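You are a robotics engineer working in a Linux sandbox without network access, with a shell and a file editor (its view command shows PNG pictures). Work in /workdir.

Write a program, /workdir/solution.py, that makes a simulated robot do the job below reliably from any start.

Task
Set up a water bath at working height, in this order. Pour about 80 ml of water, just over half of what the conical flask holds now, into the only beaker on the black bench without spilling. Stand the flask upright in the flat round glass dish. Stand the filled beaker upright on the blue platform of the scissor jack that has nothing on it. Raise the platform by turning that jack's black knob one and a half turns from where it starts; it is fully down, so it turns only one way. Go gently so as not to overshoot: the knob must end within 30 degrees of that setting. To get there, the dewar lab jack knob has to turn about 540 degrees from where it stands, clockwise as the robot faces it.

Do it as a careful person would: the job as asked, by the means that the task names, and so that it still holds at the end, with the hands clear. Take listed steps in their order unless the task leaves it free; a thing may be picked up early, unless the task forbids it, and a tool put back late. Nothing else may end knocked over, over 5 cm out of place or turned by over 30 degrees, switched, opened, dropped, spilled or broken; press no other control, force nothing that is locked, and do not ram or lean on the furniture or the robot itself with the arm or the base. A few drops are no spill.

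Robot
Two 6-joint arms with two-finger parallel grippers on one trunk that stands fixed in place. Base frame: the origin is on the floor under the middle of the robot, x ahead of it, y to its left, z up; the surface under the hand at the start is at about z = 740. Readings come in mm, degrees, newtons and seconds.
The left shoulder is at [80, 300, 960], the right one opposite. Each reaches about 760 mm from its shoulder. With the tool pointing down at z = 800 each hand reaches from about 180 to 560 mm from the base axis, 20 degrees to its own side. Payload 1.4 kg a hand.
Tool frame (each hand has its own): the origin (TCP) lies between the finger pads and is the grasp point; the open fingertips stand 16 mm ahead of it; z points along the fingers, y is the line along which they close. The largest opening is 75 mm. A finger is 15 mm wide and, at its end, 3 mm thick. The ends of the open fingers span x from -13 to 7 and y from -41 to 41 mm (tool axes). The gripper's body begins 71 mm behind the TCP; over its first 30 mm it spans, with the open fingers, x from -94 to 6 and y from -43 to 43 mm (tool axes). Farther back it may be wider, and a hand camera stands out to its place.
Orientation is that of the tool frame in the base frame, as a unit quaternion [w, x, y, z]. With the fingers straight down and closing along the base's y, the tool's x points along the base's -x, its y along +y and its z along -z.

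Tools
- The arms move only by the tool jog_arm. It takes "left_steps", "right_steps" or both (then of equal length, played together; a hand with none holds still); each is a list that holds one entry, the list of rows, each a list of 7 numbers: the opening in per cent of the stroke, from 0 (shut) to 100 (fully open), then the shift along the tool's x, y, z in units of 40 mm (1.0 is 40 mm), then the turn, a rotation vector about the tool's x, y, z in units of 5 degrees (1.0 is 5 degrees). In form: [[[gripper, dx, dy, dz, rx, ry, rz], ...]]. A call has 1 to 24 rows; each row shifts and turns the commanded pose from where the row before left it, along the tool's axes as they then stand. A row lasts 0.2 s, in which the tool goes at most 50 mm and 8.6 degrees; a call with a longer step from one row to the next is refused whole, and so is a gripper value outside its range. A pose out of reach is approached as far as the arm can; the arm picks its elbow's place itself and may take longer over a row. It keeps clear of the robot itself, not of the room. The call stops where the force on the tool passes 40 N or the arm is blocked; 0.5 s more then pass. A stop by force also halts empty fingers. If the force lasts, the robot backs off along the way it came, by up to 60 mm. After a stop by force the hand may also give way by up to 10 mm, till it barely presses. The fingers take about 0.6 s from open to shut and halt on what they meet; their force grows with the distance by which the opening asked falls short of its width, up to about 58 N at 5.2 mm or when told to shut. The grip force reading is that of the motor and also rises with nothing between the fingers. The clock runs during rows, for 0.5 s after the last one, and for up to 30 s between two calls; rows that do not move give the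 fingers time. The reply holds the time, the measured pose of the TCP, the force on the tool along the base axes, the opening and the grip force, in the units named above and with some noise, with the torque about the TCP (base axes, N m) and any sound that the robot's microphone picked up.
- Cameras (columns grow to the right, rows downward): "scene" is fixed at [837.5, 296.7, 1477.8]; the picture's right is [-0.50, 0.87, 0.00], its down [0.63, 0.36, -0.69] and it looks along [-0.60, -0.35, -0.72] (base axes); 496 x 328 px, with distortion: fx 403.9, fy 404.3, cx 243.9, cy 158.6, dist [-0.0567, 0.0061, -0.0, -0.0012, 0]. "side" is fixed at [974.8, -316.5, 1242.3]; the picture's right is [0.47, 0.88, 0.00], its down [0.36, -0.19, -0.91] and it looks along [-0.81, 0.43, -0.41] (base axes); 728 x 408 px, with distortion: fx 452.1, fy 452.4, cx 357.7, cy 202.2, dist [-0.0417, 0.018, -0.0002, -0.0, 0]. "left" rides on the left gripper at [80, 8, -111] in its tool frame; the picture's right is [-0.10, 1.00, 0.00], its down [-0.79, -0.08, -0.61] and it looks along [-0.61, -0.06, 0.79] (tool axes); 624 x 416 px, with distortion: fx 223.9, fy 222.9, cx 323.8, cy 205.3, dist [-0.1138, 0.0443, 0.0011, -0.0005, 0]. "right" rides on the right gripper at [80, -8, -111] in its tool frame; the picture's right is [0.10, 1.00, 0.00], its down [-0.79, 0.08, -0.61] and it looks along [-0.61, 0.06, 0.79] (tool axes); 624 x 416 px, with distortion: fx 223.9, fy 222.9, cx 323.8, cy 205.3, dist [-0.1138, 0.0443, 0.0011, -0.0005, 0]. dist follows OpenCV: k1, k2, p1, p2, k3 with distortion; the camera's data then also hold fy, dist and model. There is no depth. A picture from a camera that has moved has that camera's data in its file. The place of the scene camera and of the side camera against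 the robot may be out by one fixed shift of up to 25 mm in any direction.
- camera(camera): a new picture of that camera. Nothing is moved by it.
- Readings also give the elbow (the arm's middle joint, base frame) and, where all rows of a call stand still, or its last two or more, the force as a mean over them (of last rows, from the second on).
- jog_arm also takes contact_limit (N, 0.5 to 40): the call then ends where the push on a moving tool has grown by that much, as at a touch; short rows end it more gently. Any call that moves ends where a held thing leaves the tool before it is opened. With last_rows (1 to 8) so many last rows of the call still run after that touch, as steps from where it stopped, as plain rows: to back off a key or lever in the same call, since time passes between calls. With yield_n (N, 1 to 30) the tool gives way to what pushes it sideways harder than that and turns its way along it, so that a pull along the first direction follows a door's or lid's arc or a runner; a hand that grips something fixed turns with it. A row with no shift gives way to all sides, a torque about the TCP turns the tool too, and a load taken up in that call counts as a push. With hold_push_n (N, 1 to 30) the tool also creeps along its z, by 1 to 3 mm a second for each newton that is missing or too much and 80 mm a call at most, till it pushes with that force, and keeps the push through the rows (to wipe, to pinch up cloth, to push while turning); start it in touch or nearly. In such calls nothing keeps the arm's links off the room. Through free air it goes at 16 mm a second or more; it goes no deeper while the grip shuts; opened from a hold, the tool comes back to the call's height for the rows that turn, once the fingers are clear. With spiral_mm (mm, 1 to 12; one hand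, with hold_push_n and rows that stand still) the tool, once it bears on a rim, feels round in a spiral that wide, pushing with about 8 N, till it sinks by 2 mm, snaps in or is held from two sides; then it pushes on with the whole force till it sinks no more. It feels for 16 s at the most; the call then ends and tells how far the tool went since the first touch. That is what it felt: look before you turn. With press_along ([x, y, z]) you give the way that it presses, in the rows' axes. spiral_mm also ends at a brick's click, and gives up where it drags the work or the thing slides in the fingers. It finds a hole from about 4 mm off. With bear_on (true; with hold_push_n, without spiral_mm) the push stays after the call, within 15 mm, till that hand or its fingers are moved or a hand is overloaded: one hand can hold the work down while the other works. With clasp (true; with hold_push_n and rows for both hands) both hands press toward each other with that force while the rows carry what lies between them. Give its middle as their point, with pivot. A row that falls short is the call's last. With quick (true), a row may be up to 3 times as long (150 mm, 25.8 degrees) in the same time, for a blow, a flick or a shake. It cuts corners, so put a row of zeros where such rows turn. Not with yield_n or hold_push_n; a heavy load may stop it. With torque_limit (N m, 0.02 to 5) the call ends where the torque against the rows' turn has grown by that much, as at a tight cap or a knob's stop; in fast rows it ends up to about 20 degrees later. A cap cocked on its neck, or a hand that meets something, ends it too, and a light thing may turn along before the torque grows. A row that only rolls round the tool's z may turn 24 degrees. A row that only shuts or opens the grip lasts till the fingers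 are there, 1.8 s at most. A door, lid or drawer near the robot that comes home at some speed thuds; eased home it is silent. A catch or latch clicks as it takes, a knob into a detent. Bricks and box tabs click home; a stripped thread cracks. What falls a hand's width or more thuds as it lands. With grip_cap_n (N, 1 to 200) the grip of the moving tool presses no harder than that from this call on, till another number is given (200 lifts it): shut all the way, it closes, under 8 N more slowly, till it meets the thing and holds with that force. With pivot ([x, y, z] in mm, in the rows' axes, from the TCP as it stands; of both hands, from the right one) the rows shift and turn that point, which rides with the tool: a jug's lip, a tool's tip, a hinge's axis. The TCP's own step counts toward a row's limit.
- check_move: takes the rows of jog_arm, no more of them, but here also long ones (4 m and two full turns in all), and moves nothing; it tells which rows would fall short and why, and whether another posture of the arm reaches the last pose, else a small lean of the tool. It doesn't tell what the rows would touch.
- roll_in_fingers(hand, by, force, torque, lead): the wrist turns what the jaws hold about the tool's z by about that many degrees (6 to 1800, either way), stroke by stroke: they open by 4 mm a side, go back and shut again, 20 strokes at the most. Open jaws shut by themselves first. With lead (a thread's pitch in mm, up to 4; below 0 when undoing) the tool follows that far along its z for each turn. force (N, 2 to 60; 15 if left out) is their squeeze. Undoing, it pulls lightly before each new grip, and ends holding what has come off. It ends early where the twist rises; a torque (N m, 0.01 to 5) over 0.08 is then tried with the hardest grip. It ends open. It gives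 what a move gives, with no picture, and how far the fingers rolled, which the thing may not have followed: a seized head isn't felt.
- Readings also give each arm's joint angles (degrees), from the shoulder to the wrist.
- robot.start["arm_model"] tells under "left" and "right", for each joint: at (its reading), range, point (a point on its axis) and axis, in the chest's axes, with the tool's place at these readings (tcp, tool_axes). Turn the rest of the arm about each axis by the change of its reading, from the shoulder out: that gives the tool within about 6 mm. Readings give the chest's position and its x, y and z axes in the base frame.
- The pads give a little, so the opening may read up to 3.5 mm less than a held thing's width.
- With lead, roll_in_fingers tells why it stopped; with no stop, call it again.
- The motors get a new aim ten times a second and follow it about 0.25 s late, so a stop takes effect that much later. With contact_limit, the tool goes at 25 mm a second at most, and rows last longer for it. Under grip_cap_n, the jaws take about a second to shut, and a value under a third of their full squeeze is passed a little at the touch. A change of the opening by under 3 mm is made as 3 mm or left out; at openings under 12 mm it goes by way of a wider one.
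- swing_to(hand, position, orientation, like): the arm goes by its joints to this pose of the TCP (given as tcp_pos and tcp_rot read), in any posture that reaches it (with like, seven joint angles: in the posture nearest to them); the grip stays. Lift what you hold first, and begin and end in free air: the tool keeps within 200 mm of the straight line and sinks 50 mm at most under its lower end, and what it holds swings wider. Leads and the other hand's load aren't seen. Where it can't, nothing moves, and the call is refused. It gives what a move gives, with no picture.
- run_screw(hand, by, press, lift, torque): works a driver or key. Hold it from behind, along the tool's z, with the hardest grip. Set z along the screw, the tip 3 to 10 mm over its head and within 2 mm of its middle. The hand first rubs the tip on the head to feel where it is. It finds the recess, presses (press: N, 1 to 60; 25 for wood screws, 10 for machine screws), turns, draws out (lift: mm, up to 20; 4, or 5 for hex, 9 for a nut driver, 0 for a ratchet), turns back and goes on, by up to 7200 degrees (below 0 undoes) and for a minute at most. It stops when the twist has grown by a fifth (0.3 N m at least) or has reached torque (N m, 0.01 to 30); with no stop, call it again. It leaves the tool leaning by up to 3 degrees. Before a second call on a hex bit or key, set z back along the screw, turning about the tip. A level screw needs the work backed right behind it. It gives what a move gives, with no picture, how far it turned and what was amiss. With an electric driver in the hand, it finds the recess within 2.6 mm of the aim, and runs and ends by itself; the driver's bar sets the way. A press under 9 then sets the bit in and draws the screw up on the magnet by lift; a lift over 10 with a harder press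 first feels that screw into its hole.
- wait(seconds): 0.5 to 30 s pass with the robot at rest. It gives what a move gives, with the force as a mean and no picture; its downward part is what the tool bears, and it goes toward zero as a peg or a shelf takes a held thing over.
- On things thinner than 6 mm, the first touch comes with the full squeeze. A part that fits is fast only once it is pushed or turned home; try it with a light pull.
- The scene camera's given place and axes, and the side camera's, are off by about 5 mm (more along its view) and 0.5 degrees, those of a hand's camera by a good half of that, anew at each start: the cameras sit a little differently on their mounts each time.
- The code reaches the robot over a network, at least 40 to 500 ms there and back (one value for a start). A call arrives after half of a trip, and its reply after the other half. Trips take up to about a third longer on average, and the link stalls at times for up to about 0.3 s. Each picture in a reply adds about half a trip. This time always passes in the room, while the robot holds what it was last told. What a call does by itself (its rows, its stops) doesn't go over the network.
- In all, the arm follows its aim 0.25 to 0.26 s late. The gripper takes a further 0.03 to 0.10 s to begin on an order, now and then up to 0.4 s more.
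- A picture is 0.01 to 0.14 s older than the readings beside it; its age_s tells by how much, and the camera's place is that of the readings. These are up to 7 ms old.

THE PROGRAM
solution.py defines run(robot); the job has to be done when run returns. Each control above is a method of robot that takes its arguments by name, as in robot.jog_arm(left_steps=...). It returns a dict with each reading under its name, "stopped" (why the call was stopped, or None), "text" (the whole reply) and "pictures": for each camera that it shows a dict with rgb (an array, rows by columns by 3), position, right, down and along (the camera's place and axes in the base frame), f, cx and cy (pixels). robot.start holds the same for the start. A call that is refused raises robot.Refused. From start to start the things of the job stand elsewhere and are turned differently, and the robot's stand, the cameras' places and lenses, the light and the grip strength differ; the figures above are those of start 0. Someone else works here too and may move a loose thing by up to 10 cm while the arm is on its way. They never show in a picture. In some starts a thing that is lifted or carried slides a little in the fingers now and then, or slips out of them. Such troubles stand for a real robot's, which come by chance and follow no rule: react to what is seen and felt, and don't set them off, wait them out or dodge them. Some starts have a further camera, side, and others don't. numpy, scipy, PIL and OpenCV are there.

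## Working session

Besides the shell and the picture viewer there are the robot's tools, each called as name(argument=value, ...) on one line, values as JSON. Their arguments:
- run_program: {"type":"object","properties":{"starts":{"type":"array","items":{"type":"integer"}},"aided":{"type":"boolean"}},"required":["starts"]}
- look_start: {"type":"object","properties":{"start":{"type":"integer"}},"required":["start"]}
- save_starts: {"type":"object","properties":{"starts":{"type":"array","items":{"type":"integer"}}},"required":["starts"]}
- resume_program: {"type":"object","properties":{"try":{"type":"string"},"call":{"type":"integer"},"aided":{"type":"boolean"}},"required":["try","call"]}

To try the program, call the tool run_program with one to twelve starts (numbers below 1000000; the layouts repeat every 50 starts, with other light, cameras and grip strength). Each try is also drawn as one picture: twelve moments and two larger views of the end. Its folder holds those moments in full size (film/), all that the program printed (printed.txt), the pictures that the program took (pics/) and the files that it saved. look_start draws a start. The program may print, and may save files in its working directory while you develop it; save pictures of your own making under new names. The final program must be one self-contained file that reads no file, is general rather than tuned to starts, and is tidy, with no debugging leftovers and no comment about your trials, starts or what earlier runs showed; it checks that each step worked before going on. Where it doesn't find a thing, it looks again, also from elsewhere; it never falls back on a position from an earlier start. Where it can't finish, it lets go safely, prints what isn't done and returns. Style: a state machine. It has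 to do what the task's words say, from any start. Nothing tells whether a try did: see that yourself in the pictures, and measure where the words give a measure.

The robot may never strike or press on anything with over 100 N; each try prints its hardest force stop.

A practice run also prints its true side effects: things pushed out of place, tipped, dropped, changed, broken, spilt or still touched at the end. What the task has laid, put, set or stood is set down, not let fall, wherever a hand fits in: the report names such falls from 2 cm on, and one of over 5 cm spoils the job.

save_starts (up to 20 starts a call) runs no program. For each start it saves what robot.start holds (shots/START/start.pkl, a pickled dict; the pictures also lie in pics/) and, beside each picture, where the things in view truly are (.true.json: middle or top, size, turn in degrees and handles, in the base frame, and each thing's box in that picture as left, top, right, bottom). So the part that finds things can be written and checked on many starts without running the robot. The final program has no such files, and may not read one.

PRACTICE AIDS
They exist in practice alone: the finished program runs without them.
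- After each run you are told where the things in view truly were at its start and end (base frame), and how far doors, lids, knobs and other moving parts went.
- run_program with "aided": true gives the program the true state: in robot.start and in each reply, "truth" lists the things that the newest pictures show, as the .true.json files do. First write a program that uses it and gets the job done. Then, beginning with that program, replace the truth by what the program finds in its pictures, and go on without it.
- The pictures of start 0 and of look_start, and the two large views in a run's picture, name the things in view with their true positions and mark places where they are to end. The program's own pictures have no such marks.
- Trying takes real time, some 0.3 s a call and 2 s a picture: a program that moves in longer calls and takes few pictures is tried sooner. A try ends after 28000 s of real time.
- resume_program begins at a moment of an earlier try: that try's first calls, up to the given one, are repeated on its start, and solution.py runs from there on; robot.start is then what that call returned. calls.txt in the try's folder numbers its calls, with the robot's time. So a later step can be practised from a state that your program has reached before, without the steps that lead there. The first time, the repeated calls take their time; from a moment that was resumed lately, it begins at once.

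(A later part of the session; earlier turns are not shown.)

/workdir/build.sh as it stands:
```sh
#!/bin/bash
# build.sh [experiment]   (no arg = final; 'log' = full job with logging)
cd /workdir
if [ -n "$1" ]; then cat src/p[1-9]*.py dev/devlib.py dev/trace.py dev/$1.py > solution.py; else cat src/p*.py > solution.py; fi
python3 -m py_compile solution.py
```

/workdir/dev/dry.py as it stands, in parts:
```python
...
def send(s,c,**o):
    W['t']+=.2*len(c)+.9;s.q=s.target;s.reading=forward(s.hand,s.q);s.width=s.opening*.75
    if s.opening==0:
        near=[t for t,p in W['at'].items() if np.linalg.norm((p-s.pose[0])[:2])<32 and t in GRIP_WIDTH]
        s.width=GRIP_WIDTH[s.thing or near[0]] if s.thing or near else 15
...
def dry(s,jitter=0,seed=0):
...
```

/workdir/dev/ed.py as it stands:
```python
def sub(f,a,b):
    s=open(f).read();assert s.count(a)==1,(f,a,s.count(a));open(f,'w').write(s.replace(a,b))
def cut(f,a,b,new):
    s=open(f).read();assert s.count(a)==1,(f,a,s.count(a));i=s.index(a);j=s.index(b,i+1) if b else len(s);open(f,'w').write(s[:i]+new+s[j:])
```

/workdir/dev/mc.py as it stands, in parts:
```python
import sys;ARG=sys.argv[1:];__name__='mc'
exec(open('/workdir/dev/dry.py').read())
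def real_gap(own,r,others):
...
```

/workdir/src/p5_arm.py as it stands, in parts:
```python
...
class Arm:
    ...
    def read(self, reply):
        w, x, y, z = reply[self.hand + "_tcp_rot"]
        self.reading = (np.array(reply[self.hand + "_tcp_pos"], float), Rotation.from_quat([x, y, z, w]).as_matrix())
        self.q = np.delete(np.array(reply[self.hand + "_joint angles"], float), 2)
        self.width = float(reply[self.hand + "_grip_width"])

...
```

```bash
cd /workdir && python3 - <<'E'
exec(open('dev/ed.py').read())
sub('dev/dry.py',"""    if s.opening==0:
        near=""","""    if s.opening==0 or (s.opening<95 and s.opening>80):
        near=""")
sub('dev/e12.py',"SHUT=66","SHUT=0")
E
./build.sh && OMP_NUM_THREADS=1 timeout 560 python3 dev/dry.py 'range(50)' 2>&1 | tail -8; cat dev/bk.py | head -20; cat runs/051_start164/printed.txt | tail
```

```text
ok 50 of 50 moved ['0', '3', '8', '13', '15', '19', '20', '23', '26', '27', '28', '31', '32', '33', '35', '46', '49'] knob views [28, 28, 28, 28, 28, 28, 28, 28, 28, 28, 28, 28, 28, 28, 28, 28, 28, 28, 28, 28, 28, 28, 28, 28, 28, 28, 28, 28, 28, 28, 28, 28, 28, 28, 28, 28, 28, 28, 28, 28, 28, 28, 28, 28, 28, 28, 28, 28, 28, 37] cpu max 11 t max 944
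import glob,re,collections
H=collections.Counter();W=[]
for f in sorted(glob.glob('/workdir/runs/0[34]*/trace.txt')):
    L=[l for l in open(f) if 'FIT beaker' in l]
    for a,b in zip(L[::2],L[1::2]):
        d,m,t=re.findall(r'ddip (\S+) m (\S+) true tilt (\S+)',a)[0];m2=float(re.findall(r' m (\S+)',b)[0])
        if t!='None' and float(m)>.62 and m2<float(m):
            H[(abs(float(d)),int(t))]+=1
for d in sorted({k[0] for k in H}): print(d,{k[1]:v for k,v in sorted(H.items()) if k[0]==d})
import pickle,numpy as np
for f in sorted(glob.glob('/workdir/runs/04[3-6]*/log.pkl')):
    Q=pickle.load(open(f,'rb'))['q']
    for h in('left','right'):
        seg=[]
        for r in [r for r in Q if r['hand']==h]+[dict(grasp=None)]:
            if r['grasp'] is not None and r['width']>25: seg.append((r['width'],r['gf']))
            elif seg:
                s=np.array(seg);W.append((s[0,0],s[:,0].max()-s[0,0],s[:,0].min()-s[0,0],s[0,1]));seg=[]
W=np.array(W);np.set_printoptions(precision=1,suppress=True,linewidth=170)
for n,s in(('beaker',W[:,0]>55),('flask',W[:,0]<55)):
topped in row 15 (left hand): the held thing lef
332.2 check_grip [360. 167. 818.] w 68.8 gf 20.4 [([376.0, 164.0, 815.0], 0)]
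336.6 carry [467.  95. 884.] w 66.1 gf 0.1 [([451.0, 105.0, 787.0], 0)]
337.6  [467.  95. 884.] w 66.1 gf 0.1 [([451.0, 105.0, 787.0], 0)]
340.3  [467.  95. 884.] w 66.1 gf 0.2 [([451.0, 105.0, 787.0], 0)]
```

```bash
cd /workdir && ./build.sh e12 && echo built
```

```text
built
```

resume_program(try="046_start164", call=218, aided=true)

```text
start 164: the program ran to its end; ended at 349 s after 32 calls; force stops 0; side effects: beaker a is still touched; picture: runs/052_start164/film.png
truly, at the start (base frame, mm): conical flask middle [611.0, -181.0, 812.0], turned 119.0 degrees; lab beaker middle [377.0, 164.0, 787.0], turned -134.0 degrees; petri dish middle [421.0, -295.0, 747.0], turned -109.0 degrees; dewar lab jack top top [580.0, 0.0, 796.0], turned -90.0 degrees; dewar lab jack knob middle [483.0, 0.0, 768.0], turned to -0.0 degrees (shut 0.0, open 5040.0); wiping cloth middle [457.0, 478.0, 741.0], its own corners [[334.0, 604.0, 741.0], [330.0, 365.0, 741.0], [571.0, 358.0, 741.0], [576.0, 597.0, 741.0]], 100% lying open; lid middle [640.0, 360.0, 829.0], turned -90.0 degrees; silica sand jar middle [640.0, 360.0, 786.0], turned -90.0 degrees; soapy water tray middle [628.0, -400.0, 761.0], turned -90.0 degrees; lab thermometer middle [360.0, -550.0, 745.0], turned -90.0 degrees; silica gel jar middle [640.0, 440.0, 786.0], turned -90.0 degrees; marker pen middle [430.0, -600.0, 749.0], turned -90.0 degrees; dewar lab jack thrust collar middle [490.0, 0.0, 768.0], slid to -0.0 (shut -2.0, open 70.0); front organiser lid middle [747.0, 277.0, 896.0], turned to -0.0 degrees (shut 0.0, open 100.0); dewar lab jack lower inner arm middle [536.0, 0.0, 764.0], turned to -0.0 degrees (shut -2.0, open 62.0); dewar lab jack upper inner arm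 middle [548.0, 0.0, 779.0], turned to -0.0 degrees (shut -2.0, open 62.0)
truly, at the end (base frame, mm): conical flask middle [424.0, -295.0, 824.0], turned 105.0 degrees; lab beaker middle [578.0, -1.0, 873.0], turned -100.0 degrees; petri dish middle [424.0, -296.0, 747.0], turned -111.0 degrees; dewar lab jack top top [580.0, 0.0, 796.0], turned -90.0 degrees; dewar lab jack knob middle [483.0, 0.0, 768.0], turned to -0.0 degrees (shut 0.0, open 5040.0); dewar lab jack platform middle [580.0, 0.0, 793.0], slid to -0.0 (shut 0.0, open 126.0); dewar lab jack upper inner arm middle [548.0, 0.0, 779.0], turned to -0.0 degrees (shut -2.0, open 62.0); dewar lab jack upper outer arm middle [612.0, 0.0, 779.0], turned to -0.0 degrees (shut -2.0, open 62.0); dewar lab jack lower inner arm middle [536.0, 0.0, 764.0], turned to -0.0 degrees (shut -2.0, open 62.0); dewar lab jack lower outer arm middle [624.0, 0.0, 764.0], turned to -0.0 degrees (shut -2.0, open 62.0); dewar lab jack middle [580.0, 0.0, 748.0], turned -90.0 degrees; dewar lab jack thrust collar middle [490.0, 0.0, 768.0], slid to -0.0 (shut -2.0, open 70.0); method sheet middle [834.0, -146.0, 740.0], its own corners [[707.0, -53.0, 740.0], [705.0, -235.0, 740.0], [962.0, -239.0, 740.0], [964.0, -57.0, 740.0]], 100% lying open; front organiser lid middle [747.0, 277.0, 896.0], turned to -0.0 degrees (shut 0.0, open 100.0); spare valve knob middle [903.0, -68.0, 755.0], turned to -0.0 degrees (shut 0.0, open 180.0); second organiser lid middle [804.0, 277.0, 896.0], turned to -0.0 degrees (shut 0.0, open 100.0)
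truly, parts that move: dewar lab jack knob turns from 0 (shut) to 5040 (open) degrees: -0 at the start, -0 to -0 on the way, -0 at the end; dewar lab jack thrust collar slides from -2 (shut) to 70 (open) mm: -0 at the start, -0 to -0 on the way, -0 at the end; front organiser lid turns from 0 (shut) to 100 (open) degrees: -0 at the start, -0 to -0 on the way, -0 at the end; dewar lab jack lower inner arm turns from -2 (shut) to 62 (open) degrees: -0 at the start, -0 to -0 on the way, -0 at the end; dewar lab jack upper inner arm turns from -2 (shut) to 62 (open) degrees: -0 at the start, -0 to -0 on the way, -0 at the end; second organiser lid turns from 0 (shut) to 100 (open) degrees: -0 at the start, -0 to -0 on the way, -0 at the end; dewar lab jack platform slides from 0 (shut) to 126 (open) mm: -0 at the start, -0 to -0 on the way, -0 at the end; dewar lab jack upper outer arm turns from -2 (shut) to 62 (open) degrees: -0 at the start, -0 to -0 on the way, -0 at the end
343.6 carry [554.  17. 873.] w 68.8 gf 22.1 [([565.0, 14.0, 874.0], 0)]
344.8 carry [568.   2. 872.] w 68.8 gf 22.5 [([578.0, -1.0, 873.0], 0)]
345.8  [568.   2. 872.] w 68.8 gf 22.3 [([578.0, -1.0, 873.0], 0)]
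348.5  [568.   2. 872.] w 68.8 gf 22.1 [([578.0, -1.0, 873.0], 0)]
```

resume_program(try="046_start164", call=218, aided=true)

```text
start 164: the program ran to its end; ended at 352 s after 35 calls; force stops 0; side effects: beaker a is still touched; picture: runs/053_start164/film.png
truly, at the start (base frame, mm): conical flask middle [611.0, -181.0, 812.0], turned 119.0 degrees; lab beaker middle [377.0, 164.0, 787.0], turned -134.0 degrees; petri dish middle [421.0, -295.0, 747.0], turned -109.0 degrees; dewar lab jack top top [580.0, 0.0, 796.0], turned -90.0 degrees; dewar lab jack knob middle [483.0, 0.0, 768.0], turned to -0.0 degrees (shut 0.0, open 5040.0); wiping cloth middle [457.0, 478.0, 741.0], its own corners [[334.0, 604.0, 741.0], [330.0, 365.0, 741.0], [571.0, 358.0, 741.0], [576.0, 597.0, 741.0]], 100% lying open; lid middle [640.0, 360.0, 829.0], turned -90.0 degrees; silica sand jar middle [640.0, 360.0, 786.0], turned -90.0 degrees; soapy water tray middle [628.0, -400.0, 761.0], turned -90.0 degrees; lab thermometer middle [360.0, -550.0, 745.0], turned -90.0 degrees; silica gel jar middle [640.0, 440.0, 786.0], turned -90.0 degrees; marker pen middle [430.0, -600.0, 749.0], turned -90.0 degrees; dewar lab jack thrust collar middle [490.0, 0.0, 768.0], slid to -0.0 (shut -2.0, open 70.0); front organiser lid middle [747.0, 277.0, 896.0], turned to -0.0 degrees (shut 0.0, open 100.0); dewar lab jack lower inner arm middle [536.0, 0.0, 764.0], turned to -0.0 degrees (shut -2.0, open 62.0); dewar lab jack upper inner arm middle [548.0, 0.0, 779.0], turned to -0.0 degrees (shut -2.0, open 62.0)
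truly, at the end (base frame, mm): conical flask middle [424.0, -295.0, 824.0], turned 105.0 degrees; lab beaker middle [578.0, -1.0, 873.0], turned -102.0 degrees; petri dish middle [424.0, -296.0, 747.0], turned -111.0 degrees; dewar lab jack top top [580.0, 0.0, 796.0], turned -90.0 degrees; dewar lab jack knob middle [483.0, 0.0, 768.0], turned to -0.0 degrees (shut 0.0, open 5040.0); dewar lab jack platform middle [580.0, 0.0, 793.0], slid to -0.0 (shut 0.0, open 126.0); dewar lab jack upper inner arm middle [548.0, 0.0, 779.0], turned to -0.0 degrees (shut -2.0, open 62.0); dewar lab jack upper outer arm middle [612.0, 0.0, 779.0], turned to -0.0 degrees (shut -2.0, open 62.0); dewar lab jack lower inner arm middle [536.0, 0.0, 764.0], turned to -0.0 degrees (shut -2.0, open 62.0); dewar lab jack lower outer arm middle [624.0, 0.0, 764.0], turned to -0.0 degrees (shut -2.0, open 62.0); dewar lab jack middle [580.0, 0.0, 748.0], turned -90.0 degrees; dewar lab jack thrust collar middle [490.0, 0.0, 768.0], slid to -0.0 (shut -2.0, open 70.0); method sheet middle [834.0, -146.0, 740.0], its own corners [[707.0, -53.0, 740.0], [705.0, -235.0, 740.0], [962.0, -239.0, 740.0], [964.0, -57.0, 740.0]], 100% lying open; front organiser lid middle [747.0, 277.0, 896.0], turned to -0.0 degrees (shut 0.0, open 100.0); spare valve knob middle [903.0, -68.0, 755.0], turned to -0.0 degrees (shut 0.0, open 180.0); second organiser lid middle [804.0, 277.0, 896.0], turned to -0.0 degrees (shut 0.0, open 100.0)
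truly, parts that move: dewar lab jack knob turns from 0 (shut) to 5040 (open) degrees: -0 at the start, -0 to -0 on the way, -0 at the end; dewar lab jack thrust collar slides from -2 (shut) to 70 (open) mm: -0 at the start, -0 to -0 on the way, -0 at the end; front organiser lid turns from 0 (shut) to 100 (open) degrees: -0 at the start, -0 to -0 on the way, -0 at the end; dewar lab jack lower inner arm turns from -2 (shut) to 62 (open) degrees: -0 at the start, -0 to -0 on the way, -0 at the end; dewar lab jack upper inner arm turns from -2 (shut) to 62 (open) degrees: -0 at the start, -0 to -0 on the way, -0 at the end; second organiser lid turns from 0 (shut) to 100 (open) degrees: -0 at the start, -0 to -0 on the way, -0 at the end; dewar lab jack platform slides from 0 (shut) to 126 (open) mm: -0 at the start, -0 to -0 on the way, -0 at the end; dewar lab jack upper outer arm turns from -2 (shut) to 62 (open) degrees: -0 at the start, -0 to -0 on the way, -0 at the end
347.1 carry [553.  17. 872.] w 68.8 gf 21.1 [([564.0, 14.0, 874.0], 0)]
348.4 carry [568.   2. 871.] w 68.8 gf 20.7 [([578.0, -1.0, 873.0], 0)]
349.4  [568.   2. 871.] w 68.8 gf 20.8 [([578.0, -1.0, 873.0], 0)]
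352.0  [568.   2. 871.] w 68.8 gf 20.5 [([578.0, -1.0, 873.0], 0)]
```

```bash
cd /workdir && ./build.sh log && echo built
```

```text
built
```

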